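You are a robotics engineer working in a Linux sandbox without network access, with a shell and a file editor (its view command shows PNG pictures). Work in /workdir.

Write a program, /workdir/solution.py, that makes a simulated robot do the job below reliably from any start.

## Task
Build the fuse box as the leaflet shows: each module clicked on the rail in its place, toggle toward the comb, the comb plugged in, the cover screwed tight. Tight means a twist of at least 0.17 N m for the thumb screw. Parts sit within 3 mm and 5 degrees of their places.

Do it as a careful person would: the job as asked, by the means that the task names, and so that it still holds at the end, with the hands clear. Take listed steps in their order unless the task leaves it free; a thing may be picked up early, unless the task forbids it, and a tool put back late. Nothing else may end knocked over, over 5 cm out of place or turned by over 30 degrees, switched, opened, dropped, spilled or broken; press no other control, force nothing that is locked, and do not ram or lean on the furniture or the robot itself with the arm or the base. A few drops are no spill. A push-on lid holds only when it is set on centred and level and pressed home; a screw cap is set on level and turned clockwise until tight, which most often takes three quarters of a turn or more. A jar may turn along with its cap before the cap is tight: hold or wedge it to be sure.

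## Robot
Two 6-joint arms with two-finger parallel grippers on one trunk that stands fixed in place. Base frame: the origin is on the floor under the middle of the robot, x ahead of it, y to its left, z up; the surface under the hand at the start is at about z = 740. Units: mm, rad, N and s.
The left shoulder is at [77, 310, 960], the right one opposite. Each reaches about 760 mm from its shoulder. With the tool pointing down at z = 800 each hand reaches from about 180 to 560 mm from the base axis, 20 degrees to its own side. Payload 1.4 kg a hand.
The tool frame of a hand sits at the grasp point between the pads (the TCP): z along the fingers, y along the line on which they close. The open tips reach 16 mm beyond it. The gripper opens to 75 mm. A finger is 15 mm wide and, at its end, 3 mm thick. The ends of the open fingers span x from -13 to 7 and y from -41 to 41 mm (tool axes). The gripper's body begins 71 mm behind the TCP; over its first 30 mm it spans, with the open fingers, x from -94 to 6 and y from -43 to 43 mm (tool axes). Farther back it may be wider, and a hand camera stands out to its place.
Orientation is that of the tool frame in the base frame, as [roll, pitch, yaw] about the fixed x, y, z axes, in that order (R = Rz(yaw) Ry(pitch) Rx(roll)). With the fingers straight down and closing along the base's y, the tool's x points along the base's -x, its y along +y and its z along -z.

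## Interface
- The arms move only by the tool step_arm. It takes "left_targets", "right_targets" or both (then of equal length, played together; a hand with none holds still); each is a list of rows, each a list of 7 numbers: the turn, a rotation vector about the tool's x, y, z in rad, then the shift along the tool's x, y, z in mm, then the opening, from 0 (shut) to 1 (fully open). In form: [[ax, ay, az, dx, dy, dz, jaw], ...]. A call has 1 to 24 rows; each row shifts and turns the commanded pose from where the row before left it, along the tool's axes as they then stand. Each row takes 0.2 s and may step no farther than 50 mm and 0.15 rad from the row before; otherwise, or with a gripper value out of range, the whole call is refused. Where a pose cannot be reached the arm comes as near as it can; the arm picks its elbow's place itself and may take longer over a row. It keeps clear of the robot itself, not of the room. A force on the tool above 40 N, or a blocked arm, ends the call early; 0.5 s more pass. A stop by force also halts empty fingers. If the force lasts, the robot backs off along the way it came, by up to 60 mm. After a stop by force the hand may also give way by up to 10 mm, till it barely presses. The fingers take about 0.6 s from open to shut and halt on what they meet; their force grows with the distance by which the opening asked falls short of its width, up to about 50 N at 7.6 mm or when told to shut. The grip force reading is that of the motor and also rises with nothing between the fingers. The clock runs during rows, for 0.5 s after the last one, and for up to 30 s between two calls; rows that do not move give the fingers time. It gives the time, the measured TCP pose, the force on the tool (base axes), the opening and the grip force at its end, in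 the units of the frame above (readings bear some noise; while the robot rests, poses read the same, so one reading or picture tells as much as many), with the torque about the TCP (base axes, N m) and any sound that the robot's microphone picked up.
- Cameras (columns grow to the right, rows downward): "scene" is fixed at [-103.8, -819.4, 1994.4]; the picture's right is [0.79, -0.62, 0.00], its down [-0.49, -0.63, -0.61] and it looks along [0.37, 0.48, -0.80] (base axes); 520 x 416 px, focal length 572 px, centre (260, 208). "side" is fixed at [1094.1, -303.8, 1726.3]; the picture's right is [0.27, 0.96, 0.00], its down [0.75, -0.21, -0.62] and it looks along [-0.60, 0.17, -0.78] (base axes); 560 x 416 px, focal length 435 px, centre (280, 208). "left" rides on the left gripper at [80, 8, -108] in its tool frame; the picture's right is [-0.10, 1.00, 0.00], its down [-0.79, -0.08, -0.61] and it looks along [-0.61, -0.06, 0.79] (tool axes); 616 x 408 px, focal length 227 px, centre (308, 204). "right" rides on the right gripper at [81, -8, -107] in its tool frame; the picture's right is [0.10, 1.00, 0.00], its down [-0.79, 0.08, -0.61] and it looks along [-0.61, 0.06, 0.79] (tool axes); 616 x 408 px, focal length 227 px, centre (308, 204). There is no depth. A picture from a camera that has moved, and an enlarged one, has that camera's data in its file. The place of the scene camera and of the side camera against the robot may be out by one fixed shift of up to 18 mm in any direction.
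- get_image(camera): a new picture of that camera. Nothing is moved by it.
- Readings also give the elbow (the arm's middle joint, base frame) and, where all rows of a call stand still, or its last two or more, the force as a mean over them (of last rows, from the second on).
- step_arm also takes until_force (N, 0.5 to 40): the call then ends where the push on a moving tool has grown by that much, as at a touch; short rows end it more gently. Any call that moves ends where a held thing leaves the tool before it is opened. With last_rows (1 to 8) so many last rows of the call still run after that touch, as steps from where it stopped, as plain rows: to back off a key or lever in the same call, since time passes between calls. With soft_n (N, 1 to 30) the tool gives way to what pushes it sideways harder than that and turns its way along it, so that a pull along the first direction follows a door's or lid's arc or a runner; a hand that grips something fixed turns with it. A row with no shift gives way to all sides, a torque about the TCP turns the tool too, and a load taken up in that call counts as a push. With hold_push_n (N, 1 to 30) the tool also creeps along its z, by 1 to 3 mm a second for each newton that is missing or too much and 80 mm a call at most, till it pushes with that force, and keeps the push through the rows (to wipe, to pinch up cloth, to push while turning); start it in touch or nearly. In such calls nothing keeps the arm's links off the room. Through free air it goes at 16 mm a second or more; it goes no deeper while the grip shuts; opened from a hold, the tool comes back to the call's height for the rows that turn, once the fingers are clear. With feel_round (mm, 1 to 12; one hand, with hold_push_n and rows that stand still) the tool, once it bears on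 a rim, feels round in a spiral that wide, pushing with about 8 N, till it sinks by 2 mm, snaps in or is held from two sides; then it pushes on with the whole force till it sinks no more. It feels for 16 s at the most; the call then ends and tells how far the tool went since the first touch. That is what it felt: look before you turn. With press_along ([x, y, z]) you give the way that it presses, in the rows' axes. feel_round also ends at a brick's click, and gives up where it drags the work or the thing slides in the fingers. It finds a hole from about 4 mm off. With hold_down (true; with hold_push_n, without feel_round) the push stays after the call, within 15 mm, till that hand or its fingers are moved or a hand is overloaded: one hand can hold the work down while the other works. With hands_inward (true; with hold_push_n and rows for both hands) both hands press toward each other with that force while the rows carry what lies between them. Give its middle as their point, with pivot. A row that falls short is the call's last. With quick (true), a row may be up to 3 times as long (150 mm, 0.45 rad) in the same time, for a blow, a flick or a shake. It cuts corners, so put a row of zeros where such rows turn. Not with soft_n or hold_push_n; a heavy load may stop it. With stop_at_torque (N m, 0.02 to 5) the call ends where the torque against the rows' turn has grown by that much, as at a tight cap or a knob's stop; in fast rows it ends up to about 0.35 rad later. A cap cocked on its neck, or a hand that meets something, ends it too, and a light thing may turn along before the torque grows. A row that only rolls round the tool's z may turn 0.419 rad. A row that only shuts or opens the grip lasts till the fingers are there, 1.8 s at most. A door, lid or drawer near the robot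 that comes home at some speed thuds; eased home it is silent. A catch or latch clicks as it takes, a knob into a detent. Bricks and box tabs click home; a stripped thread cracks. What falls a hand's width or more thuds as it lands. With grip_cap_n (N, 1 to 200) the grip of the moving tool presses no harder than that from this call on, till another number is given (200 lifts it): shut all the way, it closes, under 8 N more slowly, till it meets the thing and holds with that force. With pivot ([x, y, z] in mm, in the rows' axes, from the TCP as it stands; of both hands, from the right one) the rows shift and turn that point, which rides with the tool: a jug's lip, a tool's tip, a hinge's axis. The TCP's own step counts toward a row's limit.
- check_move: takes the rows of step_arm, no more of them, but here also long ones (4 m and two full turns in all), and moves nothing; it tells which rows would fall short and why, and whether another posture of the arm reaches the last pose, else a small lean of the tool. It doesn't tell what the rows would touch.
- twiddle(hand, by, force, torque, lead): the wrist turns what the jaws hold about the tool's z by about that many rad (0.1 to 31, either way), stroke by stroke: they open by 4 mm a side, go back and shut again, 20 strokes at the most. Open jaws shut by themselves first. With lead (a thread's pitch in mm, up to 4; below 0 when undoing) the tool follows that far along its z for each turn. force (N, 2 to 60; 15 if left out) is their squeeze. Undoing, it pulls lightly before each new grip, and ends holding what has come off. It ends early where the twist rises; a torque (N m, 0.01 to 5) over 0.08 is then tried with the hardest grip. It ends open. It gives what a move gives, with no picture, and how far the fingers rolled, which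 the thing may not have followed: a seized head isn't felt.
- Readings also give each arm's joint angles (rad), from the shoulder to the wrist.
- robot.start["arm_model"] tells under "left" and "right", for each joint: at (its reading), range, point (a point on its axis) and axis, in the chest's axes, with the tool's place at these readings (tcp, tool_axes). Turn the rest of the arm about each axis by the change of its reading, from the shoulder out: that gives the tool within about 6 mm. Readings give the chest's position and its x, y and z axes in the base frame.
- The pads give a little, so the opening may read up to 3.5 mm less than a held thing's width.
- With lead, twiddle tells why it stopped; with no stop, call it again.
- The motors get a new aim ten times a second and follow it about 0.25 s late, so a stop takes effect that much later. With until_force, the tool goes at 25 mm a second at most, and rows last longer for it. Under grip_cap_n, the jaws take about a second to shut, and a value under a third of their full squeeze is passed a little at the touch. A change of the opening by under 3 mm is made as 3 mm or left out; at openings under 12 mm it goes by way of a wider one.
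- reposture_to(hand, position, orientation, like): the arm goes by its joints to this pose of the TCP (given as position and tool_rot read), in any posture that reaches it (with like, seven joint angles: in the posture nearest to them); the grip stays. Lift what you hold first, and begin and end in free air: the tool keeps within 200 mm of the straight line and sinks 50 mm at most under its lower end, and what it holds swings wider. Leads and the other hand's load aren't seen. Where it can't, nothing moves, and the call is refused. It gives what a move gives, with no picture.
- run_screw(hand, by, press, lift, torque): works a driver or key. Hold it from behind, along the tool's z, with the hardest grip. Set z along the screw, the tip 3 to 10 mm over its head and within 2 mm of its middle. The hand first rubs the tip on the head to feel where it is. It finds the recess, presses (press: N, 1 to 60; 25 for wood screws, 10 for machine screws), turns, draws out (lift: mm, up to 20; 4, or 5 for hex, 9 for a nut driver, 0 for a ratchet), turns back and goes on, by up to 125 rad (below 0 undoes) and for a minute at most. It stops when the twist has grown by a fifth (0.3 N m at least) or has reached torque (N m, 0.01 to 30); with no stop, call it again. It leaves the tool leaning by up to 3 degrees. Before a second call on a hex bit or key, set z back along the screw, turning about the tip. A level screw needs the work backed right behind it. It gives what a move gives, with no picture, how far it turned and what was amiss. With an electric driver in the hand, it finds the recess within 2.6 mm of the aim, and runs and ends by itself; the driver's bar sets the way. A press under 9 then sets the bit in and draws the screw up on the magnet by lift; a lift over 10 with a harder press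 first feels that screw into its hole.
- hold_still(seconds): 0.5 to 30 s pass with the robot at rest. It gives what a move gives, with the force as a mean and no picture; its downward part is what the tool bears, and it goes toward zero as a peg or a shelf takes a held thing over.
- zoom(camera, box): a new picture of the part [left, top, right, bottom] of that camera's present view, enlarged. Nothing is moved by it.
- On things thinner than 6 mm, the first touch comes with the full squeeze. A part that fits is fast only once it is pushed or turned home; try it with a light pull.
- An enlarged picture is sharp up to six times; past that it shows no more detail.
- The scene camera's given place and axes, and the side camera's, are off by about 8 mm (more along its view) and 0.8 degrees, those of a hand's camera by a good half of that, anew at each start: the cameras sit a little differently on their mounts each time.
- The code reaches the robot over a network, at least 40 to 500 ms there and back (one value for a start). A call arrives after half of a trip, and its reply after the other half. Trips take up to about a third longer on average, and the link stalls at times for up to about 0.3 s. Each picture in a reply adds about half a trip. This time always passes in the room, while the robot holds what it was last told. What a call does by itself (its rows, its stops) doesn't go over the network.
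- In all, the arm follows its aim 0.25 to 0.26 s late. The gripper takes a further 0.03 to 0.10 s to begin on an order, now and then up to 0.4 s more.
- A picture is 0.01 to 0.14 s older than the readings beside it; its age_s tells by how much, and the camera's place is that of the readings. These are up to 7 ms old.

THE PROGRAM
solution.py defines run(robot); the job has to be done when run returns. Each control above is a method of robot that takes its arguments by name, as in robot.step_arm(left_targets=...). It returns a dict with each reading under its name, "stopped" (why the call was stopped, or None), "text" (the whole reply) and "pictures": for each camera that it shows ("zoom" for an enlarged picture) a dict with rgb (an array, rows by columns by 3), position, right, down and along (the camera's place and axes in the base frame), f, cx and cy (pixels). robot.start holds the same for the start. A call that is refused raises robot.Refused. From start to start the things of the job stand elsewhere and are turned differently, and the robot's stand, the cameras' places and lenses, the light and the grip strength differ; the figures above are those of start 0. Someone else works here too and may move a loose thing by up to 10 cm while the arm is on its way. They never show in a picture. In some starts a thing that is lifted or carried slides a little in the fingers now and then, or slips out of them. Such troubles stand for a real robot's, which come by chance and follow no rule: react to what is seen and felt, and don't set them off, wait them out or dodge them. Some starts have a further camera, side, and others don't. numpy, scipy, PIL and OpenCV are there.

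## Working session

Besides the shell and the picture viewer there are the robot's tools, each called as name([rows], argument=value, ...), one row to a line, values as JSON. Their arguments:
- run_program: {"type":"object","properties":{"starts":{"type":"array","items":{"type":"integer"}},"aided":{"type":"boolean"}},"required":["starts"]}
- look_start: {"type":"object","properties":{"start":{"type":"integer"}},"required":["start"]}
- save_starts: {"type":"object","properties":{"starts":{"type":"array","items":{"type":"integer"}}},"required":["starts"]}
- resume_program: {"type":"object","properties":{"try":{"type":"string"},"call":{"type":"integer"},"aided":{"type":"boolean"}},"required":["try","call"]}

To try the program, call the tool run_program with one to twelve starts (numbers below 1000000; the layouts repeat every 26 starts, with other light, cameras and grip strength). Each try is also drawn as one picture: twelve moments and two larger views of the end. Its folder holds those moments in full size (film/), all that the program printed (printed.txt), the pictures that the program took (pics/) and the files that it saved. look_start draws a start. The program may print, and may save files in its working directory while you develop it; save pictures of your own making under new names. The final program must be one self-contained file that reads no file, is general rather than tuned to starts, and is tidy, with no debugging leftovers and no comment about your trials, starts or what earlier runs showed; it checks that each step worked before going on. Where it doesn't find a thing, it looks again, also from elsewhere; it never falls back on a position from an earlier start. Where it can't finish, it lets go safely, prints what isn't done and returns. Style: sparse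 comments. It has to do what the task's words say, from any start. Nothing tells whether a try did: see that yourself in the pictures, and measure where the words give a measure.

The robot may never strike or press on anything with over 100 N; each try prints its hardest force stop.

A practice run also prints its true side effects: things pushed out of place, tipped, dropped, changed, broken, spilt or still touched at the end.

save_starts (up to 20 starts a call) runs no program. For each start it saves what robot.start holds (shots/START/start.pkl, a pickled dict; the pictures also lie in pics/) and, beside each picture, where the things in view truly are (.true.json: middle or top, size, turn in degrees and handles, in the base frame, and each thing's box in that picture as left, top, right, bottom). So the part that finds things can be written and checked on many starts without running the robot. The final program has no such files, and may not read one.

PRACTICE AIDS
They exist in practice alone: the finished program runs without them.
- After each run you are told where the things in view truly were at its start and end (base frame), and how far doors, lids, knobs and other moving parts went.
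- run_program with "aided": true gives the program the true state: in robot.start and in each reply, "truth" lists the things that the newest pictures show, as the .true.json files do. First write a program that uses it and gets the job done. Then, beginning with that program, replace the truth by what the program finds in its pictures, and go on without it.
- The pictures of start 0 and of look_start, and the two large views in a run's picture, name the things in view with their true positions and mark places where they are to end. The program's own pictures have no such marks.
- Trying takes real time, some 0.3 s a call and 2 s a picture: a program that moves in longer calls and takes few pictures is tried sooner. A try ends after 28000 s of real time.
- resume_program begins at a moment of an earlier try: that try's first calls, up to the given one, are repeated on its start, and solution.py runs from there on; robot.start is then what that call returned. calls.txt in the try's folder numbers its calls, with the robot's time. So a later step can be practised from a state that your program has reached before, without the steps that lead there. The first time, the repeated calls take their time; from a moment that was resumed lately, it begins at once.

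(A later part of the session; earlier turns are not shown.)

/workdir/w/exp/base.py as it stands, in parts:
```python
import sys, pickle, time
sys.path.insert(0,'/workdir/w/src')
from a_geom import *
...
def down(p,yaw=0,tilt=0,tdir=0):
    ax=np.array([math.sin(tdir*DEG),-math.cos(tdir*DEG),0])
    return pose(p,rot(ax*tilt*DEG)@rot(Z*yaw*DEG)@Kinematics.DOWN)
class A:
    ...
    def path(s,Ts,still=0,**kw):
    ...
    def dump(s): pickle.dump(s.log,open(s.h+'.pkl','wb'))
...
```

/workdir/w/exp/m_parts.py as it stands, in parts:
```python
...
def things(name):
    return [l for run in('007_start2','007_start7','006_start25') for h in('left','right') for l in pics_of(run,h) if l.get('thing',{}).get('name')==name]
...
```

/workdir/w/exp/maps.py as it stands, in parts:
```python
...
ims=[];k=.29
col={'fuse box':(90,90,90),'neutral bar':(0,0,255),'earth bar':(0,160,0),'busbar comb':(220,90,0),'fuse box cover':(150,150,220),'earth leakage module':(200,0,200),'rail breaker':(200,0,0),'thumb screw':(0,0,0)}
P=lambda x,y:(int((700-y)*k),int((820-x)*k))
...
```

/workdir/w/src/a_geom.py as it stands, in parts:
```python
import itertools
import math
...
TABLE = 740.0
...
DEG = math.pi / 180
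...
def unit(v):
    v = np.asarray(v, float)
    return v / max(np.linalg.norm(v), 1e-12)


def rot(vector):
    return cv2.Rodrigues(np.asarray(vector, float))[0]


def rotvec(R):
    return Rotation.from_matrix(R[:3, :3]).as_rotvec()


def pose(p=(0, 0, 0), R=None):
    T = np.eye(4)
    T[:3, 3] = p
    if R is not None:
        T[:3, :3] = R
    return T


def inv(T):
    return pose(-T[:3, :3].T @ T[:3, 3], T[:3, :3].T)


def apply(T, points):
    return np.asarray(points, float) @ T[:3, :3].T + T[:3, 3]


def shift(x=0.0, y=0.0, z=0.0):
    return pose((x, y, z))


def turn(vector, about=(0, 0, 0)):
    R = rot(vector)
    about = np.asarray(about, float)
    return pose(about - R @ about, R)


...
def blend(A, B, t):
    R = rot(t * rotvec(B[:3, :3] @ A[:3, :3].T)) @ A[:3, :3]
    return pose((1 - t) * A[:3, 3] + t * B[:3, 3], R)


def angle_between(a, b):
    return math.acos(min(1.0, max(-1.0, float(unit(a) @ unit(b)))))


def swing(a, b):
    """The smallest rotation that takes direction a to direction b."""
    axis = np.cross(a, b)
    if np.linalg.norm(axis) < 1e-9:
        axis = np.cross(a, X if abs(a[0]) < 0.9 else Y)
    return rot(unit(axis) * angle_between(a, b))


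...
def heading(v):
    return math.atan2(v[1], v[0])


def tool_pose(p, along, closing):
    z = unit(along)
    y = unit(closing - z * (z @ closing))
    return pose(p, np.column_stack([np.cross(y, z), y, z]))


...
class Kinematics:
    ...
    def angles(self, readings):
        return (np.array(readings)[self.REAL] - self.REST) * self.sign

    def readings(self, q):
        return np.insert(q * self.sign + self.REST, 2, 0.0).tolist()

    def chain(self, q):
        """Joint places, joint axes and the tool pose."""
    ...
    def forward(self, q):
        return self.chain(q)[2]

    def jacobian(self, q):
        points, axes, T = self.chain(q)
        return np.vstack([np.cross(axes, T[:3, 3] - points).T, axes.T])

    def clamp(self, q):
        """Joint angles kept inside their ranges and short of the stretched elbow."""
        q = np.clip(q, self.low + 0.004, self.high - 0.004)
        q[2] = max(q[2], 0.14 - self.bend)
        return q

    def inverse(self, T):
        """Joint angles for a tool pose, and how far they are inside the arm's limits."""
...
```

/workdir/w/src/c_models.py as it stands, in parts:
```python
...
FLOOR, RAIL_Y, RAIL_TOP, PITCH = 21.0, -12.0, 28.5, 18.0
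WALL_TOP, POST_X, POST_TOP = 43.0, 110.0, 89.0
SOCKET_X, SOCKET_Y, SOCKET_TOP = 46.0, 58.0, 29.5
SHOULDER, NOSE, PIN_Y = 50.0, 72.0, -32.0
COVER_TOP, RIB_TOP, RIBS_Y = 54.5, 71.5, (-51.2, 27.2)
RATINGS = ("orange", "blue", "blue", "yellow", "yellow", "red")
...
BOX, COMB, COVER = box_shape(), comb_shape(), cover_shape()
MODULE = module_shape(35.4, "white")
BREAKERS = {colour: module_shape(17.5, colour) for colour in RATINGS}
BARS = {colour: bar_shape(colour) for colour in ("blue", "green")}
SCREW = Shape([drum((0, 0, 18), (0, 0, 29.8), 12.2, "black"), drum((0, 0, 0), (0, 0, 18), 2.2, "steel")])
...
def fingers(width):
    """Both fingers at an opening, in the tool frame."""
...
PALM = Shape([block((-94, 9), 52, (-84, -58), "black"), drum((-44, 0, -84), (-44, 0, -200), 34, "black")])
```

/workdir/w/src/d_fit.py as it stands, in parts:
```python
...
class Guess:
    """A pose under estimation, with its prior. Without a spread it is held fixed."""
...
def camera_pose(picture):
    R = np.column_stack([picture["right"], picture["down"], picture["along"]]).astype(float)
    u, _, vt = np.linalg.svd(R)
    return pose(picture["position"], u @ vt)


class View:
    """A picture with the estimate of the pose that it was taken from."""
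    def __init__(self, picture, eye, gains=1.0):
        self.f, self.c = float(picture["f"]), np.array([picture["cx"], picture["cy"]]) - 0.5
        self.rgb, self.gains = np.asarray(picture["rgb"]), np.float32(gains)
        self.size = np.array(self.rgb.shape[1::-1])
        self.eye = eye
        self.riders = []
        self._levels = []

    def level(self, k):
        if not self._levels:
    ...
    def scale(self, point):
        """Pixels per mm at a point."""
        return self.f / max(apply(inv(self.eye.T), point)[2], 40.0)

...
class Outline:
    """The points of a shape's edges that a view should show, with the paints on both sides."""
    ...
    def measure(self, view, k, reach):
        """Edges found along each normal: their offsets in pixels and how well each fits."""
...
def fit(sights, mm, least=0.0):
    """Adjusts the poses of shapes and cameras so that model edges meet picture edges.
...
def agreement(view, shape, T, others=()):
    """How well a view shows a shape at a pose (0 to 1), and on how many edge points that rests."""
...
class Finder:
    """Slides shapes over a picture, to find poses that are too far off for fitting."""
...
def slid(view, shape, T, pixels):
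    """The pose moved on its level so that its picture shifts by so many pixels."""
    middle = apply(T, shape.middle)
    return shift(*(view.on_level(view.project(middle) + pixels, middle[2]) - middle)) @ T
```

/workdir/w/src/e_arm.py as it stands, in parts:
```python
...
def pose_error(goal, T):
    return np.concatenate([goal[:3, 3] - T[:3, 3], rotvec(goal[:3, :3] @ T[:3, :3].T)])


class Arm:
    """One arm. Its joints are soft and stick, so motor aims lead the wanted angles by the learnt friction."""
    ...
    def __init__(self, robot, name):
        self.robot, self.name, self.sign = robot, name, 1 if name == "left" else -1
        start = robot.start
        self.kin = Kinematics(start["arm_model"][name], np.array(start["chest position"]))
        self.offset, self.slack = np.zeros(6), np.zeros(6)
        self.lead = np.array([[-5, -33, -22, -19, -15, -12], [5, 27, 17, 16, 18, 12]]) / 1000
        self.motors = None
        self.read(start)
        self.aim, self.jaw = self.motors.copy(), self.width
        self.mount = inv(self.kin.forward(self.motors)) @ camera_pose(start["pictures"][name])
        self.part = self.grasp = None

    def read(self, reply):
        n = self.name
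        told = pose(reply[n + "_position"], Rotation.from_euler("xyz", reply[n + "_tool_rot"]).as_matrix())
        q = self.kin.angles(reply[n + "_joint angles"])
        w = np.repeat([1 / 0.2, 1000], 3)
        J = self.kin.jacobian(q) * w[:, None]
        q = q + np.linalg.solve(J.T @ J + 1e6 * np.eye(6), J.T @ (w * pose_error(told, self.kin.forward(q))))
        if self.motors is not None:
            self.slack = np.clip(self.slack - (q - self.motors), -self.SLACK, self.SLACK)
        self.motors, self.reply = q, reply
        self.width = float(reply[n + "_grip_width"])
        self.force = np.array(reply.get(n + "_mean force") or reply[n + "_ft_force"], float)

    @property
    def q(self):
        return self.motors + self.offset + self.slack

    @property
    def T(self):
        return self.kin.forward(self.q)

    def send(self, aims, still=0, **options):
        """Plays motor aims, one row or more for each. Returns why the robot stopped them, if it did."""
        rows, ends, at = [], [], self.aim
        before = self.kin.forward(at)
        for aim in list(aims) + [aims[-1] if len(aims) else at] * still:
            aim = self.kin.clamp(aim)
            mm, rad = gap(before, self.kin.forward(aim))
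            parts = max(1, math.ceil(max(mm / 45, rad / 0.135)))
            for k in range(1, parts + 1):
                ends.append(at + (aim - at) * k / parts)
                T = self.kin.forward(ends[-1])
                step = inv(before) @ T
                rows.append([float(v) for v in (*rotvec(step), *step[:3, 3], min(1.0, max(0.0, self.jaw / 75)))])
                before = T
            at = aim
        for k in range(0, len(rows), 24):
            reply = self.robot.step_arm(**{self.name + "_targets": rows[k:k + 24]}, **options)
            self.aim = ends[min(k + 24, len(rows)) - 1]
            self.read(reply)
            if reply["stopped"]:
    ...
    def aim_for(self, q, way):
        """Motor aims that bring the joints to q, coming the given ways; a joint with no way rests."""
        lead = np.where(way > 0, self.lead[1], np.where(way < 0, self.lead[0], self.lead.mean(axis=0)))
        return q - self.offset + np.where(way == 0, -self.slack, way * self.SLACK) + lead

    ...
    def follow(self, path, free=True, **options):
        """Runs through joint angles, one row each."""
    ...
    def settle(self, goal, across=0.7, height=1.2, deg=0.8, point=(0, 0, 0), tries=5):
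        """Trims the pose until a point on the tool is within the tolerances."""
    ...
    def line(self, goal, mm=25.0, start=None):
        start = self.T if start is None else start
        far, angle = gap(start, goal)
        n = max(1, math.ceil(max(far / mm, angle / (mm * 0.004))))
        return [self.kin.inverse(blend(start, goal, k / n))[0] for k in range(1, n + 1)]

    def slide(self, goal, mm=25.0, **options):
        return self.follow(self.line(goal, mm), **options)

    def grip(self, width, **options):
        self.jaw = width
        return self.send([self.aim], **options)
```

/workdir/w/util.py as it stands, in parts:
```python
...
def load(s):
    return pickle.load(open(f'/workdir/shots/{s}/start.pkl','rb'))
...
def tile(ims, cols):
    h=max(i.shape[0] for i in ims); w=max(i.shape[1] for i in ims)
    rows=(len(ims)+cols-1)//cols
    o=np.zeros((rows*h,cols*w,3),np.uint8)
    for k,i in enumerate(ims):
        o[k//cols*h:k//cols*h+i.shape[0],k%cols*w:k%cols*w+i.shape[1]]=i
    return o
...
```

View /workdir/w/a.png

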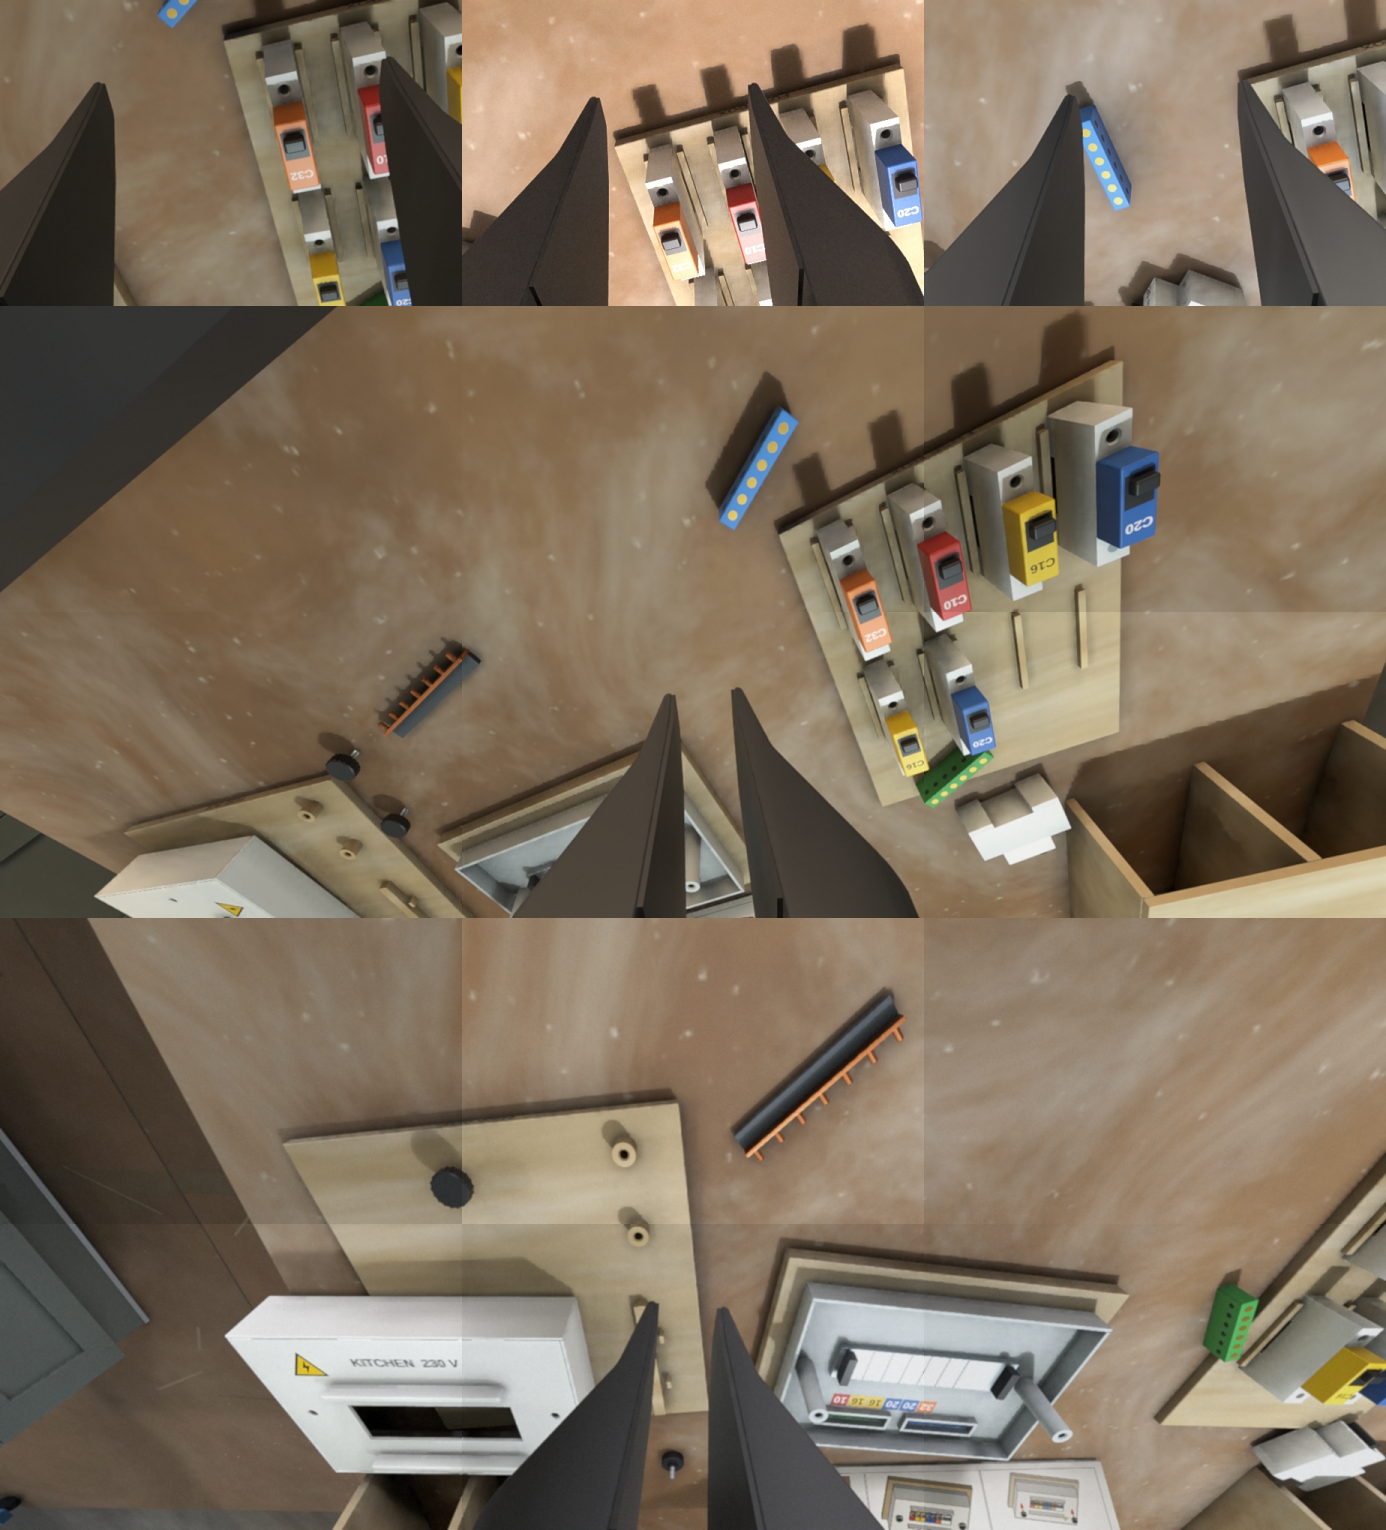

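```bash
cd /workdir/w/src; python - <<'E'
p='e_arm.py';s=open(p).read()
a=s.index('    def read(self, reply):');b=s.index('    @property\n    def q(self)')
s=s[:a]+'''    def read(self, reply):
        n = self.name
        told = pose(reply[n + "_position"], Rotation.from_euler("xyz", reply[n + "_tool_rot"]).as_matrix())
        self.update(told, self.kin.angles(reply[n + "_joint angles"]))
        self.reply, self.width = reply, float(reply[n + "_grip_width"])
        self.force = np.array(reply.get(n + "_mean force") or reply[n + "_ft_force"], float)

    def update(self, told, q):
        w = np.repeat([1 / 0.2, 1000], 3)
        J = self.kin.jacobian(q) * w[:, None]
        q = q + np.linalg.solve(J.T @ J + 1e6 * np.eye(6), J.T @ (w * pose_error(told, self.kin.forward(q))))
        if self.motors is not None:
            self.slack = np.clip(self.slack - (q - self.motors), -self.SLACK, self.SLACK)
        self.motors = q

    def resync(self, goal=None):
        """After the robot has changed the motor aim by itself: gives it a known one again."""
        aim = self.kin.clamp((self.q if goal is None else self.kin.inverse(goal)[0]) - self.offset)
        T = self.kin.forward(aim)
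        try:
            self.read(self.robot.reposture_to(hand=self.name, position=T[:3, 3].tolist(), like=self.kin.readings(aim),
                                              orientation=Rotation.from_matrix(T[:3, :3]).as_euler("xyz").tolist()))
            self.aim = aim
        except self.robot.Refused as why:
            print("resync refused", why)
            self.aim = self.motors.copy()

    def look(self, points=None, border=12.0, most=4.0):
        """A picture from the hand camera, enlarged to just hold the given points."""
        box = None
        if points is not None:
            local = apply(inv(self.T @ self.mount), points)
            local[:, 2] = np.maximum(local[:, 2], 40)
            uv, pad = local[:, :2] / local[:, 2:] * self.lens + self.frame / 2, border * self.lens / local[:, 2:]
            low, high = np.maximum((uv - pad).min(axis=0), 0), np.minimum((uv + pad).max(axis=0), self.frame)
            share = max(((high - low) / self.frame).max(), 1 / most)
            if share < 0.9:
                corner = np.clip((low + high - share * self.frame) / 2, 0, (1 - share) * self.frame)
                box = [*corner, *(corner + share * self.frame)]
        return self.view(self.picture(box))

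    def picture(self, box=None):
        if box is None:
            picture = self.robot.get_image(camera=self.name)["pictures"][self.name]
        else:
            picture = self.robot.zoom(camera=self.name, box=[float(v) for v in box])["pictures"]["zoom"]
        self.update(camera_pose(picture) @ inv(self.told_mount), self.motors)
        return picture

    def view(self, picture):
        view = View(picture, Guess(self.T @ self.mount))
        view.arm, view.joints = self, self.motors + self.slack
        view.riders = [(shape, inv(self.mount), 1.2) for shape in (fingers(self.width), PALM)]
        return view

'''+s[b:]
s=s.replace('''        self.mount = inv(self.kin.forward(self.motors)) @ camera_pose(start["pictures"][name])
''','''        picture = start["pictures"][name]
        self.lens, self.frame = picture["f"], np.array(np.shape(picture["rgb"])[1::-1], float)
        self.mount = self.told_mount = inv(self.kin.forward(self.motors)) @ camera_pose(picture)
''')
s+='''
    def find_mount(self):
        """Finds where the camera sits from the outline of the fingers at two openings."""
        hand, shots = Guess(np.eye(4), 5, 0.45, self.told_mount[:3, 3]), []
        for width in (75, 25):
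            self.grip(width)
            view = View(self.picture(np.array([1, 1, 2, 2]) / 3 * np.tile(self.frame, 2)), Guess(self.told_mount))
            shots.append((view, fingers(self.width), hand, [(PALM, shift(3, 0, 16), 0)]))
        fit(shots, 14)
        fit(shots, 3)
        self.mount = inv(hand.T) @ self.told_mount
'''
open(p,'w').write(s)
E
cat > f_scene.py <<'E'
from e_arm import *

# ---------------------------------------------------------------- what is where

LEVELS = (TABLE, TABLE + 12)


class Thing:
    def __init__(self, name, shape, rests=((0, 0),), goal=None):
        self.name, self.shape, self.goal = name, shape, goal
        self.rests = [rot(X * a * DEG) @ rot(Y * b * DEG) for a, b in rests]
        self.T, self.seated = None, False

    @property
    def middle(self):
        return apply(self.T, self.shape.middle)

    def resting(self, R, xy, level=TABLE):
        middle = R @ self.shape.middle
        return pose((xy[0] - middle[0], xy[1] - middle[1], level - (self.shape.corners @ R[2]).min()), R)

    def flattened(self, T, eye):
        """The pose flat on the table or a board that looks the same from the eye, if there is one close by."""
        up = max((R[2] for R in self.rests), key=lambda v: v @ T[2, :3])
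        if angle_between(up, T[2, :3]) > 6 * DEG:
            return None
        R = swing(T[:3, :3] @ up, Z) @ T[:3, :3]
        middle = apply(T, self.shape.middle)
        flat = min((self.resting(R, middle, level) for level in LEVELS), key=lambda F: abs(apply(F, self.shape.middle)[2] - middle[2]))
        rise, ray = apply(flat, self.shape.middle)[2] - middle[2], middle - eye
        return shift(*ray[:2] * rise / ray[2]) @ flat if abs(rise) < 6 else None


class Calibration:
    """Kalman filter over the joint offsets and camera tilts of both arms, with the box as the landmark."""

    SPREAD = np.array([15, 30, 30, 40, 30, 40, 6, 6, 6]) / 1000
    JITTER = np.array([1.5, 1.5, 2.0, 2.0, 2.0, 2.0]) / 1000

    def __init__(self, arms, box):
        self.arms, self.box = arms, box
        self.P = np.diag(np.concatenate([self.SPREAD, self.SPREAD, [0, 0, 0]]) ** 2)
        self.forget_box()

    def forget_box(self):
        self.P[18:], self.P[:, 18:] = 0, 0
        self.P[18:, 18:] = np.diag([80, 80, 0.5]) ** 2

    def slopes(self, view, point):
        """How a point that is fixed to the camera moves with each unknown of its arm."""
        places, axes, T = view.arm.kin.chain(view.joints + view.arm.offset)
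        places, axes = np.vstack([places] + [T[:3, 3]] * 3), np.vstack([axes, T[:3, :3].T])
        return np.vstack([np.cross(axes, point - places).T, axes.T])

    def doubt(self, view, point):
        own = 9 * self.arms.index(view.arm)
        J = self.slopes(view, point)[:3]
        return math.sqrt(np.trace(J @ self.P[own:own + 9, own:own + 9] @ J.T))

    def correct(self, view, seen):
        """Takes in where a view shows the box. Returns how surprising that was."""
        arm, box, own = view.arm, self.box, 9 * self.arms.index(view.arm)
        relative, about = inv(view.eye.T) @ seen.T, shift(*seen.about)
        self.P[own:own + 6, own:own + 6] += np.eye(6) * 0.0005 ** 2
        offset, mount, place, d = arm.offset, arm.mount, box.T, np.zeros(21)
        for k in range(3):
            T = view.eye.T @ relative @ about
            J, H = self.slopes(view, T[:3, 3]), np.zeros((6, 21))
            H[:, own:own + 9], H[[0, 1, 5], [18, 19, 20]] = -J, 1
            noise = seen.covariance + (J[:, :6] * self.JITTER ** 2) @ J[:, :6].T + np.diag([0.4] * 3 + [0.003] * 3) ** 2
            error = pose_error(T, box.T @ about) + H @ d
            S = np.linalg.inv(H @ self.P @ H.T + noise)
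            surprise = math.sqrt(error @ S @ error / 6)
            if k == 0 and surprise > 3.5:
                self.forget_box()
                S = np.linalg.inv(H @ self.P @ H.T + noise)
                if error @ S @ error / 6 > 16:
                    return surprise
            gain = self.P @ H.T @ S
            d = gain @ error
            arm.offset, arm.mount = offset + d[own:own + 6], turn(d[own + 6:own + 9]) @ mount
            box.T = shift(d[18], d[19]) @ turn(Z * d[20], apply(place, seen.about)) @ place
            view.eye.T = arm.kin.forward(view.joints + arm.offset) @ arm.mount
        other, d = self.arms[1 - own // 9], d[9 - own:18 - own]
        other.offset, other.mount = other.offset + d[:6], turn(d[6:]) @ other.mount
        self.P = self.P - gain @ H @ self.P
        self.P = (self.P + self.P.T) / 2
        return surprise


def shifted_guesses(view, shape, T, mm, turns, others):
    """Poses near T, best first, that a coarse search over shifts and turns suggests."""
    middle = apply(T, shape.middle)
    k = int(np.clip(round(math.log2(view.scale(middle) * max(shape.radius / 40, mm / 25))), 0, 2))
    found = []
    for deg in turns:
        turned = turn(Z * deg * DEG, middle) @ T
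        score, pixels = view.finder(k).slide(shape, turned, mm, others)
        found.append((score, slid(view, shape, turned, pixels)))
    return [T for _, T in sorted(found, key=lambda f: -f[0])]


class Scene:
    def __init__(self, robot):
        self.arms = [Arm(robot, "left"), Arm(robot, "right")]
        self.box = Thing("box", BOX)
        lying = ((0, 0), (0, 90), (0, -90), (90, 0), (-90, 0))
        self.bars = [Thing(c + " bar", BARS[c], ((0, 0), (90, 0), (180, 0), (0, 90)), shift(e * SOCKET_X, SOCKET_Y, FLOOR))
                     for c, e in (("blue", -1), ("green", 1))]
        self.modules = [Thing("earth leakage module", MODULE, lying, shift(-3 * PITCH, RAIL_Y, FLOOR))]
        self.modules += [Thing(c + " breaker", BREAKERS[c], lying, shift((k - 1.5) * PITCH, RAIL_Y, FLOOR)) for k, c in enumerate(RATINGS)]
        self.comb = Thing("comb", COMB, ((90, 0), (48, 0), (133, 0), (0, 0)), shift(PITCH / 2, RAIL_Y + PIN_Y, FLOOR + SHOULDER - 7.5))
        self.cover = Thing("cover", COVER, ((0, 0),), shift(0, 0, POST_TOP + 3 - COVER_TOP))
        self.screws = [Thing("thumb screw", SCREW, ((0, 0), (180, 0), (90, 0), (61, 0)), shift(e * POST_X, 0, POST_TOP + 3 - 18)) for e in (-1, 1)]
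        self.parts = self.bars + self.modules + [self.comb, self.cover] + self.screws
        self.things = [self.box] + self.parts
        self.calibration = Calibration(self.arms, self.box)

    def place_of(self, thing):
        for arm in self.arms:
            if arm.part is thing:
                return arm.T @ arm.grasp
        return self.box.T @ thing.goal if thing.seated else thing.T

    def solids(self, without=(), swell=0.0):
        return [(t.shape, self.place_of(t), swell) for t in self.things if t not in without and self.place_of(t) is not None]

    def see_box(self, view, mm=6.0):
        """Fits the box in a view and updates the calibration. Returns the box's pose as that view shows it."""
        box, others = self.box, self.solids([self.box], 2.0)
        mm = max(mm, min(60, 2.5 * self.calibration.doubt(view, box.middle)))
        tries = shifted_guesses(view, BOX, box.T, mm, (0, -4, 4), others)[:2] + [box.T] if mm > 9 else [box.T]
        best, seen = 0.33, None
        for T in tries:
            for reach in (min(mm, 12), 4):
                guess = Guess(T, 20, 5, BOX.middle)
                fit([(view, BOX, guess, others)], reach)
                T = guess.T
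            score, count = agreement(view, BOX, T, others)
            if score > best and count > 60:
                best, seen = score, guess
        if seen is None:
            print("box not seen", score, count)
            return None
        relative = inv(view.eye.T) @ seen.T
        before = pose_error(seen.T, box.T)
        surprise = self.calibration.correct(view, seen)
        print("box", view.arm.name, round(best, 2), "off", before[:3], before[3:] * 1000, "surprise", round(surprise, 1))
        return view.eye.T @ relative

    def fit_resting(self, view, thing, T, mm, others):
        shape = thing.shape
        free = Guess(T, (15, 15, 5), (5, 5, 12), shape.middle)
        fit([(view, shape, free, others)], mm)
        score, count = agreement(view, shape, free.T, others)
        flat = thing.flattened(free.T, view.eye.T[:3, 3])
        if flat is not None:
            bound = Guess(flat, (15, 15, 1.0), (0.5, 0.5, 12), shape.middle)
            fit([(view, shape, bound, others)], 2.5)
            flat_score, count = agreement(view, shape, bound.T, others)
            if flat_score > score - 0.04:
                return flat_score, bound.T
        return score, free.T

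    def track(self, view, thing, mm=6.0):
        """Corrects the pose of a resting thing. Returns how well the view shows it there."""
        others = self.solids([thing], 1.0)
        tries = [thing.T] + (shifted_guesses(view, thing.shape, thing.T, mm, (0, -10, 10), others)[:2] if mm > 6 else [])
        score, T = max((self.fit_resting(view, thing, T, min(mm, 5), others) for T in tries), key=lambda f: f[0])
        print("track", thing.name, round(score, 2), pose_error(T, thing.T)[:3], "z", round(apply(T, thing.shape.corners)[:, 2].min(), 1))
        if score > 0.3:
            thing.T = T
        return score

    def see_held(self, view, mm=4.0, deg=5.0):
        """Corrects the pose of the part in the fingers. Returns how well the view shows it there."""
        arm = view.arm
        shape, own = arm.part.shape, copy.copy(view)
        own.eye = Guess(arm.mount)
        guess = Guess(arm.grasp, (mm, 0.7, mm), (1.5, deg, 1.5), apply(inv(arm.grasp), (0, 0, 6)))
        fit([(own, shape, guess, [])], mm)
        score = agreement(own, shape, guess.T)[0]
        print("held", arm.part.name, round(score, 2), guess.offset()[:3], guess.offset()[3:] * 1000)
        if score > 0.28:
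            arm.grasp = guess.T
        return score
E
sed -i 's/^import itertools/import copy\nimport itertools/' a_geom.py
python - <<'E'
p='d_fit.py';s=open(p).read()
s=s.replace('''        self._levels = []

''','''        self._levels, self._finders = [], {}

    def finder(self, k):
        if k not in self._finders:
            self._finders[k] = Finder(self, k)
        return self._finders[k]

''',1)
open(p,'w').write(s)
E
cat > /workdir/w/exp/dev.py <<'E'
import sys,pickle,time
sys.path[:0]=['/workdir/w/src','/workdir/w','/workdir/w/exp']
from f_scene import *
from base import down,rpose
from util import tile
np.set_printoptions(precision=1,suppress=True,linewidth=170)
def jpath(a,T,rate=.09,bump=0):
    q0=a.q;q1,m=a.kin.inverse(T);n=int(np.abs(q1-q0).max()/rate+bump*12)+3
    if m<0.02: print('MARGIN',m,q1*1000)
    return [q0+(q1-q0)*(i+1)/n-np.eye(6)[1]*bump*min(1,1.6*math.sin(math.pi*(i+1)/n)) for i in range(n)]
def go(a,T,bump=0): return a.follow(jpath(a,T,bump=bump))
def err(a,T): e=pose_error(T,a.T);e[3:]*=1000;return e
N=[0]
def snap(view,items,name=''):
    im=cv2.resize(view.rgb,None,fx=1.5,fy=1.5,interpolation=cv2.INTER_CUBIC)
    for shape,T,others in items:
        o=Outline(view,shape,T,others,most=300)
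        if not o.count: continue
        o.measure(view,0,3); s=np.max(o.fits*np.exp(-.5*(o.offsets/1.2)**2),1)
        for p,q in zip((o.uv+.5)*1.5-.5,s): cv2.circle(im,(int(p[0]*16),int(p[1]*16)),14,(0,255,0) if q>.3 else (255,0,255),-1,cv2.LINE_AA,4)
    cv2.putText(im,f'{N[0]} {name}',(5,22),0,.7,(255,255,0),2);cv2.imwrite(f'snap{N[0]:03d}.jpg',im[...,::-1]);N[0]+=1
def tr(robot,name,near=None):
    L=[t for t in robot.start['truth'] if t['name']==name]
    return min(L,key=lambda t:np.linalg.norm(np.array(t['centre'][:2])-near)) if near is not None else L[0]
def setup(robot,xy=None,yaw=None):
    S=Scene(robot)
    if xy is None: b=tr(robot,'fuse box');xy=b['centre'][:2];yaw=b['yaw']
    S.box.T=pose([*xy,740],rot(Z*yaw*DEG))
    for a in S.arms:
        a.find_mount();print(a.name,'mount',pose_error(a.mount,a.told_mount)[:3]);e=a.sign;c=S.box.middle
        for yw,tilt,dist in((0,3,250),(-60,15,170),(55,22,170)):
            hd=heading(c-[60,e*300,0])/DEG;d=rot(Z*(hd+yw*e)*DEG)@X
            T=down([0,0,0],hd+yw*e,tilt,hd);ray=T[:3,:3]@unit([-.35,0,1]);eye=c-ray*(dist+130);T[:3,3]=eye-T[:3,:3]@a.mount[:3,3]
            while a.kin.inverse(T)[1]<.05: T=turn(rot(Z*hd*DEG)@-Y*.03,c)@T
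            go(a,T);v=a.look(apply(S.box.T,BOX.corners),25);B=S.see_box(v,15)
        go(a,down([270,e*400,1000],0,10));print(a.offset*1000)
    print('box at',S.box.T[:3,3],heading(S.box.T[:3,0])/DEG)
    return S
def save_state(S,name='state.pkl'):
    pickle.dump(dict(P=S.calibration.P,arms=[{k:v for k,v in a.__dict__.items() if k in('offset','slack','lead','aim','jaw','mount','told_mount','grasp','lens','frame')}|{'part':S.things.index(a.part) if a.part else None} for a in S.arms],things=[(t.T,t.seated) for t in S.things]),open(name,'wb'))
def load_state(robot,name,start):
    st=pickle.load(open(f'/workdir/shots/{start}/start.pkl','rb'));now=robot.start
    class R: pass
    r=R();r.start=st;S=Scene(r);D=pickle.load(open(name,'rb'));S.calibration.P=D['P']
    for a,d in zip(S.arms,D['arms']):
        a.robot=robot;a.motors=None;a.read(now);a.__dict__.update(d);a.part=S.things[d['part']] if d['part'] is not None else None
    for t,(T,s) in zip(S.things,D['things']): t.T,t.seated=T,s
    return S
def drag(S,a,goal):
    B=S.box.T;best=None
    for tilt,roll,flip in itertools.product(range(-45,46,5),(0,5,10,15),(1,-1)):
        G=turn(Y*tilt*DEG,(0,-83.5,35))@turn(X*roll*DEG,(0,-83.5,35))@tool_pose((0,-83.5,44),-Z,Y*flip)
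        m=min(a.kin.inverse(T@G)[1] for T in(B,goal));c=abs(tilt)/30+roll/8
        if m>.1 and(best is None or c<best[0]):best=(c,G,tilt,roll,flip)
    print('drag grasp',best[2:]);G=best[1];a.grip(30);go(a,B@G@shift(0,0,-60),.15)
    v=a.look();S.see_box(v);snap(v,[(BOX,S.box.T,[])]);B=S.box.T
    a.slide(B@G,12);print('at wall',err(a,B@G));a.grip(0,grip_cap_n=35);print('width',a.width)
    for k in(1,2,3,4):
        a.follow(a.line(blend(B,goal,k/4)@G,18),free=False);print('drag',err(a,blend(B,goal,k/4)@G),a.force)
    S.box.T=a.T@inv(G);S.calibration.forget_box();a.send([a.aim_for(a.q,np.zeros(6))]);a.grip(30);a.slide(shift(0,0,90)@a.T)
    v=a.look();S.see_box(v,25);snap(v,[(BOX,S.box.T,[])]);print('box at',S.box.T[:3,3],heading(S.box.T[:3,0])/DEG)
E
cat > /workdir/solution.py <<'E'
import sys; sys.path.insert(0,'/workdir/w/exp')
from dev import *
def run(robot):
    S=setup(robot);L,R=S.arms
    drag(S,R,pose([345,0,740],rot(-Z*90*DEG)))
    go(R,down([270,-400,1000],0,10));save_state(S)
E
```

```text
(no output)
```

run_program(starts=[13], aided=true)

```text
start 13: the program ran to its end; ended at 84 s after 38 calls; force stops 0; side effects: none; picture: runs/012_start13/film.png
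truly, at the start (base frame, mm): fuse box middle [595.0, -119.0, 785.0], turned -95.0 degrees; neutral bar middle [464.0, 429.0, 754.0], turned -134.0 degrees; earth bar middle [532.0, 151.0, 754.0], turned 26.0 degrees; busbar comb middle [358.0, -260.0, 749.0], turned -46.0 degrees; fuse box cover middle [618.0, -564.0, 785.0], turned 93.0 degrees; earth leakage module middle [689.0, 367.0, 766.0], turned 0.0 degrees; rail breaker middle [425.0, 208.0, 792.0], turned -90.0 degrees; rail breaker middle [425.0, 352.0, 792.0], turned -90.0 degrees; rail breaker middle [542.0, 256.0, 792.0], turned -90.0 degrees; rail breaker middle [542.0, 208.0, 792.0], turned -90.0 degrees; rail breaker middle [425.0, 304.0, 792.0], turned -90.0 degrees; rail breaker middle [425.0, 256.0, 792.0], turned -90.0 degrees; thumb screw middle [746.0, -350.0, 755.0], turned -153.0 degrees; thumb screw middle [425.0, -507.0, 767.0], turned -111.0 degrees; breaker board middle [520.0, 280.0, 749.0], turned -90.0 degrees; cover board middle [533.0, -471.0, 754.0], turned -82.0 degrees
truly, at the end (base frame, mm): fuse box middle [347.0, -10.0, 785.0], turned -89.0 degrees; neutral bar middle [464.0, 429.0, 754.0], turned -134.0 degrees; earth bar middle [532.0, 151.0, 754.0], turned 26.0 degrees; busbar comb middle [358.0, -260.0, 749.0], turned -46.0 degrees; fuse box cover middle [618.0, -564.0, 785.0], turned 93.0 degrees; earth leakage module middle [689.0, 367.0, 766.0], turned 0.0 degrees; rail breaker middle [425.0, 208.0, 792.0], turned -90.0 degrees; rail breaker middle [425.0, 352.0, 792.0], turned -90.0 degrees; rail breaker middle [542.0, 256.0, 792.0], turned -90.0 degrees; rail breaker middle [542.0, 208.0, 792.0], turned -90.0 degrees; rail breaker middle [425.0, 304.0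, 792.0], turned -90.0 degrees; rail breaker middle [425.0, 256.0, 792.0], turned -90.0 degrees; thumb screw middle [746.0, -350.0, 755.0], turned -153.0 degrees; thumb screw middle [425.0, -507.0, 767.0], turned -111.0 degrees; cover board middle [533.0, -471.0, 754.0], turned -82.0 degrees; breaker board middle [520.0, 280.0, 749.0], turned -90.0 degrees
left mount [ 5.   1.1 -7.7]
box left 0.47 off [-5.6 15.3 -9.9] [ 1.9 52.3 41.3] surprise 0.6
box left 0.46 off [-2.7 -3.8  0.9] [-2.5  0.4 -3.6] surprise 0.8
box left 0.51 off [-2.7 -4.3 -1.2] [ -5.1   2.4 -10. ] surprise 1.0
[  1.3   3.3  -5.7 -36.3  -4.9 -73.5]
right mount [-8.9  1.8  5.8]
box right 0.58 off [0.3 8.1 7.5] [ -9.9 -37.7  83.9] surprise 1.2
box right 0.54 off [-0.8  0.2  0.5] [ 0.1 -5.  -1.8] surprise 0.5
box right 0.58 off [-0.9  1.6  0.7] [ 8.7 -1.5  4.2] surprise 0.6
[-25.3  18.4 -17.4  31.4   0.9 -66.3]
box at [ 596.8 -128.   740. ] -97.23271702276563
drag grasp (0, 0, -1)
box right 0.55 off [-3.8 -2.4  0.4] [-8.3 -1.9 -1.3] surprise 1.3
at wall [ 0.5 -1.6 -1.  -0.3  0.7  0.1]
width 3.5
drag [-6.8  8.9  4.6  8.4 16.   9.9] [13.2  3.7 -3.2]
drag [-5.3  9.1  4.9 17.4  6.6 10.2] [10.5  5.4 -3.2]
drag [-6.  10.2  4.7 22.1  4.4  7.4] [ 8.8  5.  -5.1]
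drag [-4.8 11.2  4.6 27.6  1.5  3. ] [ 8.3  6.  -0.2]
box right 0.55 off [-1.4  2.2  7.3] [33.7  4.5 -5.7] surprise 3.0
box at [343.4 -22.2 735.6] -90.90056968340438
```

```bash
cd /workdir/w/exp; python - <<'E'
p='dev.py';s=open(p).read()
s=s.replace("S.box.T=a.T@inv(G);","S.box.T=level(a.T@inv(G));")
s+='''
def level(T): return pose([T[0,3],T[1,3],740],rot(Z*heading(T[:3,0])))
def sound(a):
    t=[l for l in a.reply['text'].splitlines() if not l.startswith(('t:','left','right','chest'))];return t
def pick(S,a,th,G,width,bump=.2,cap=50,lift=70):
    a.jaw=min(75,width+22);go(a,th.T@G@shift(0,0,-75),bump)
    v=a.look(apply(th.T,th.shape.corners),30);S.track(v,th,25)
    a.slide(th.T@G@shift(0,0,-30),15);v=a.look(apply(th.T,th.shape.corners));S.track(v,th);snap(v,[(th.shape,th.T,S.solids([th]))],'pick')
    a.settle(th.T@G@shift(0,0,-28),1.2,3,1.5);a.slide(th.T@G,10);a.settle(th.T@G,1.2,1.5,1.5,tries=2);print('at grasp',err(a,th.T@G))
    a.grip(0,grip_cap_n=cap);print('width',a.width,a.reply[a.name+'_finger_force']);a.part=th;a.grasp=inv(G);T=inv(a.T)@th.T;a.grasp=pose(T[:3,3]+[0,(a.grasp[1,3]-T[1,3]),0],a.grasp[:3,:3])
    a.slide(shift(0,0,lift)@a.T,15);v=a.look(apply(a.T@a.grasp,th.shape.corners));S.see_held(v);S.see_held(v,2);snap(v,[(th.shape,a.T@a.grasp,[])],'held')
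def push(a,F,q0,still=2):
    J=a.kin.jacobian(a.q)[:3]/1000
    st=a.send([q0+J.T@F/a.STIFFNESS],still=still)
    return st
def rel(S,a,B=None):
    B=S.box.T if B is None else B;E=inv(B@a.part.goal)@a.T@a.grasp;return np.r_[E[:3,3],rotvec(E)*1000]
'''
open(p,'w').write(s)
E
cat > /workdir/solution.py <<'E'
import sys; sys.path.insert(0,'/workdir/w/exp')
from dev import *
def run(robot):
    S=load_state(robot,'/workdir/runs/012_start13/state.pkl',13);L,R=S.arms;S.box.T=level(S.box.T);S.calibration.forget_box()
    go(L,down([360,60,960],-90,5));v=L.look();S.see_box(v,25)
    for th,xy in((S.modules[1],(425,208)),(S.modules[6],(425,256))):
        th.T=th.resting(rot(-Z*90*DEG),xy,752)
        G=tool_pose((2,0,71),-Z,Y);pick(S,L,th,G,45)
        goal=lambda h:S.box.T@shift(0,0,h)@th.goal@inv(L.grasp)
        go(L,goal(70),.15);v=L.look();S.see_box(v);L.slide(goal(16),15)
        for k in range(2):
            L.settle(goal(14),.5,1.5,.6,point=L.grasp[:3,3])
            v=L.look(apply(S.box.T@th.goal,[(-70,-70,0),(70,70,0),(0,0,90)]));S.see_held(v,2);B=S.see_box(v);print('rel',rel(S,L),rel(S,L,B))
        snap(v,[(th.shape,L.T@L.grasp,[]),(BOX,B,S.solids([S.box]))],'hover')
        for h in(9,5,1,-3):
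            L.slide(goal(h),3,free=h>8);print(h,rel(S,L),L.force,sound(L))
        v=L.look(apply(S.box.T@th.goal,[(-70,-70,0),(70,70,0),(0,0,90)]));S.see_held(v,2);B=S.see_box(v);print('rel',rel(S,L,B));snap(v,[(th.shape,L.T@L.grasp,[]),(BOX,B,S.solids([S.box]))],'down')
        q0=L.motors.copy()
        for F in(10,16,22,28,34,40):
            st=push(L,-Z*F,q0);print(F,st,rel(S,L),L.force,sound(L))
            if st or sound(L): break
        if st: L.resync()
        else: push(L,0*Z,L.motors.copy())
        v=L.look(apply(S.box.T@th.goal,[(-70,-70,0),(70,70,0),(0,0,90)]));S.see_held(v,3);B=S.see_box(v);print('rel',rel(S,L,B));snap(v,[(th.shape,L.T@L.grasp,[]),(BOX,B,S.solids([S.box]))],'pressed')
        L.grip(62);L.part=None;th.seated=True;L.slide(shift(0,0,70)@L.T)
    save_state(S)
E
```

```text
(no output)
```

resume_program(try="012_start13", call=38, aided=true)

```text
start 13: the program ran to its end; ended at 204 s after 75 calls; force stops 0; side effects: none; picture: runs/013_start13/film.png
truly, at the start (base frame, mm): fuse box middle [595.0, -119.0, 785.0], turned -95.0 degrees; neutral bar middle [464.0, 429.0, 754.0], turned -134.0 degrees; earth bar middle [532.0, 151.0, 754.0], turned 26.0 degrees; busbar comb middle [358.0, -260.0, 749.0], turned -46.0 degrees; fuse box cover middle [618.0, -564.0, 785.0], turned 93.0 degrees; earth leakage module middle [689.0, 367.0, 766.0], turned 0.0 degrees; rail breaker middle [425.0, 208.0, 792.0], turned -90.0 degrees; rail breaker middle [425.0, 352.0, 792.0], turned -90.0 degrees; rail breaker middle [542.0, 256.0, 792.0], turned -90.0 degrees; rail breaker middle [542.0, 208.0, 792.0], turned -90.0 degrees; rail breaker middle [425.0, 304.0, 792.0], turned -90.0 degrees; rail breaker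 middle [425.0, 256.0, 792.0], turned -90.0 degrees; thumb screw middle [746.0, -350.0, 755.0], turned -153.0 degrees; thumb screw middle [425.0, -507.0, 767.0], turned -111.0 degrees; breaker board middle [520.0, 280.0, 749.0], turned -90.0 degrees; cover board middle [533.0, -471.0, 754.0], turned -82.0 degrees
truly, at the end (base frame, mm): fuse box middle [347.0, -10.0, 785.0], turned -89.0 degrees; neutral bar middle [464.0, 429.0, 754.0], turned -134.0 degrees; earth bar middle [532.0, 151.0, 754.0], turned 26.0 degrees; busbar comb middle [358.0, -260.0, 749.0], turned -46.0 degrees; fuse box cover middle [618.0, -564.0, 785.0], turned 93.0 degrees; earth leakage module middle [689.0, 367.0, 766.0], turned 0.0 degrees; rail breaker middle [334.0, 17.0, 803.0], turned -89.0 degrees; rail breaker middle [425.0, 352.0, 792.0], turned -90.0 degrees; rail breaker middle [542.0, 256.0, 792.0], turned -90.0 degrees; rail breaker middle [542.0, 208.0, 792.0], turned -90.0 degrees; rail breaker middle [425.0, 304.0, 792.0], turned -90.0 degrees; rail breaker middle [335.0, -70.0, 803.0], turned -89.0 degrees; thumb screw middle [746.0, -350.0, 755.0], turned -153.0 degrees; thumb screw middle [425.0, -507.0, 767.0], turned -111.0 degrees; cover board middle [533.0, -471.0, 754.0], turned -82.0 degrees; breaker board middle [520.0, 280.0, 749.0], turned -90.0 degrees
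2  3.4  1.  -3.4  2.3] [-1.1  1.5  4.8] []
-3 [ 0.8  0.3  3.1  1.  -3.3 -2.7] [ 1.3 -2.2  6.3] []
held orange breaker 0.44 [-0.3 -0.   0.1] [-1.4 15.2 -0.5]
box left 0.35 off [-0.3 -0.6 -0.2] [-0.6  0.8 -1.8] surprise 0.3
rel [-1.   0.3  3.   2.4 14.  -0.8]
10 None [-0.6 -0.1  2.7  0.2 14.1 -1.8] [-1.1  1.   8.1] []
16 None [-0.9 -0.3  2.3 -0.7 15.1 -1.8] [-0.6  0.5 13.7] []
22 None [-1.  -0.8  0.7 -4.4 17.6 -1.9] [-1.8  2.4 18.6] ['heard: snap']
held orange breaker 0.42 [ 0.1 -0.  -0.1] [ 2.3 -4.6 -0.8]
box left 0.35 off [-1.1  0.3 -0.8] [ 3.7  3.7 -1.3] surprise 0.5
rel [-0.4 -0.1  2.  -3.6  8.8  0.2]
track red breaker 0.58 [ 7.7 -6.6 -1.6] z 750.2
track red breaker 0.58 [ 0.3 -0.3  1.1] z 751.4
at grasp [ 0.   0.3 -0.2  0.6 -1.4  1.3]
width 44.3 44.3
held red breaker 0.56 [-1.3 -0.   0.3] [ 1.7  9.1 -1.1]
held red breaker 0.56 [-0. -0. -0.] [-0.   0.3 -0.2]
MARGIN -0.05476752642988303 [ -994.6  1118.2 -1146.8    19.9    -3.8  -592.5]
box left 0.41 off [ 3.1 -0.9  1.6] [-1.7  2.   1.6] surprise 0.8
held red breaker 0.53 [-0.   0.1 -0. ] [1.6 0.8 0.9]
box left 0.44 off [-1.4 -0.7  1.1] [-0.2  1.6 -2.7] surprise 0.8
rel [-1.3 -0.  11.1 -6.5  4.5  2.1] [-1.7  1.  10.3 -4.7  4.8  4.2]
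held red breaker 0.52 [ 0.  -0.   0.1] [ 0.2 -0.5  0.8]
box left 0.42 off [-0.7 -0.3  0.8] [ 0.7  2.  -0.9] surprise 0.5
rel [-0.2  0.6 13.5 -2.5 -1.7 10.8] [-0.4  1.1 12.9 -0.7 -2.3 11.4]
9 [ 1.5  1.  11.   0.9 -6.5 -1.6] [  9.7 -13.2   0. ] []
5 [-1.1  0.2  5.6 -0.4  1.9 -0.5] [ 4.9 -6.8  0.3] []
1 [-1.7 -0.3  3.6 -1.3  4.2 -0.6] [-4.2  7.3  2.7] []
-3 [-1.7 -0.3  3.2 -1.3  4.3 -0.6] [-2.3  2.4  4.2] []
held red breaker 0.47 [-0.   0.1 -0.1] [ 1.8 -0.8 -0.1]
box left 0.42 off [-0.3 -0.  -0.1] [ 0.2  4.4 -0.9] surprise 0.3
rel [-2.2 -0.1  3.1  1.3  5.   0.5]
10 None [-2.2 -0.4  2.6 -2.9  5.6 -0.3] [ 0.8 -1.4  9.2] []
16 None [-2.6 -0.7  1.9 -4.1  7.3 -0.3] [-0.4  0.6 14. ] []
22 None [-3.3 -1.2  1.1 -5.9 10.1 -0.3] [-1.4  1.8 19.1] []
28 None [ -5.1  -2.3  -1.5 -11.   17.6  -0.3] [-2.   3.  23.9] []
34 None [ -7.9  -4.2  -7.1 -19.4  30.1  -0.3] [-2.8  4.2 27.6] []
40 stopped in row 3 (left hand): the arm was blocked; the commanded pose is now the measured one [-3.4 -1.2  0.  -7.6 12.5 -0.3] [ 0.3 -0.3 32.8] ['stops so far: 1', 'stopped in row 3 (left hand): the arm was blocked; the commanded pose is now the measured one']
held red breaker 0.49 [-0.1 -0.  -0.1] [ 0.5 -5.5  0.2]
box left 0.43 off [-0.9 -0.  -0.6] [ 0.6  4.6 -0.7] surprise 0.4
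rel [-2.9 -0.4  1.7 -3.3  6.1  0.2]
```

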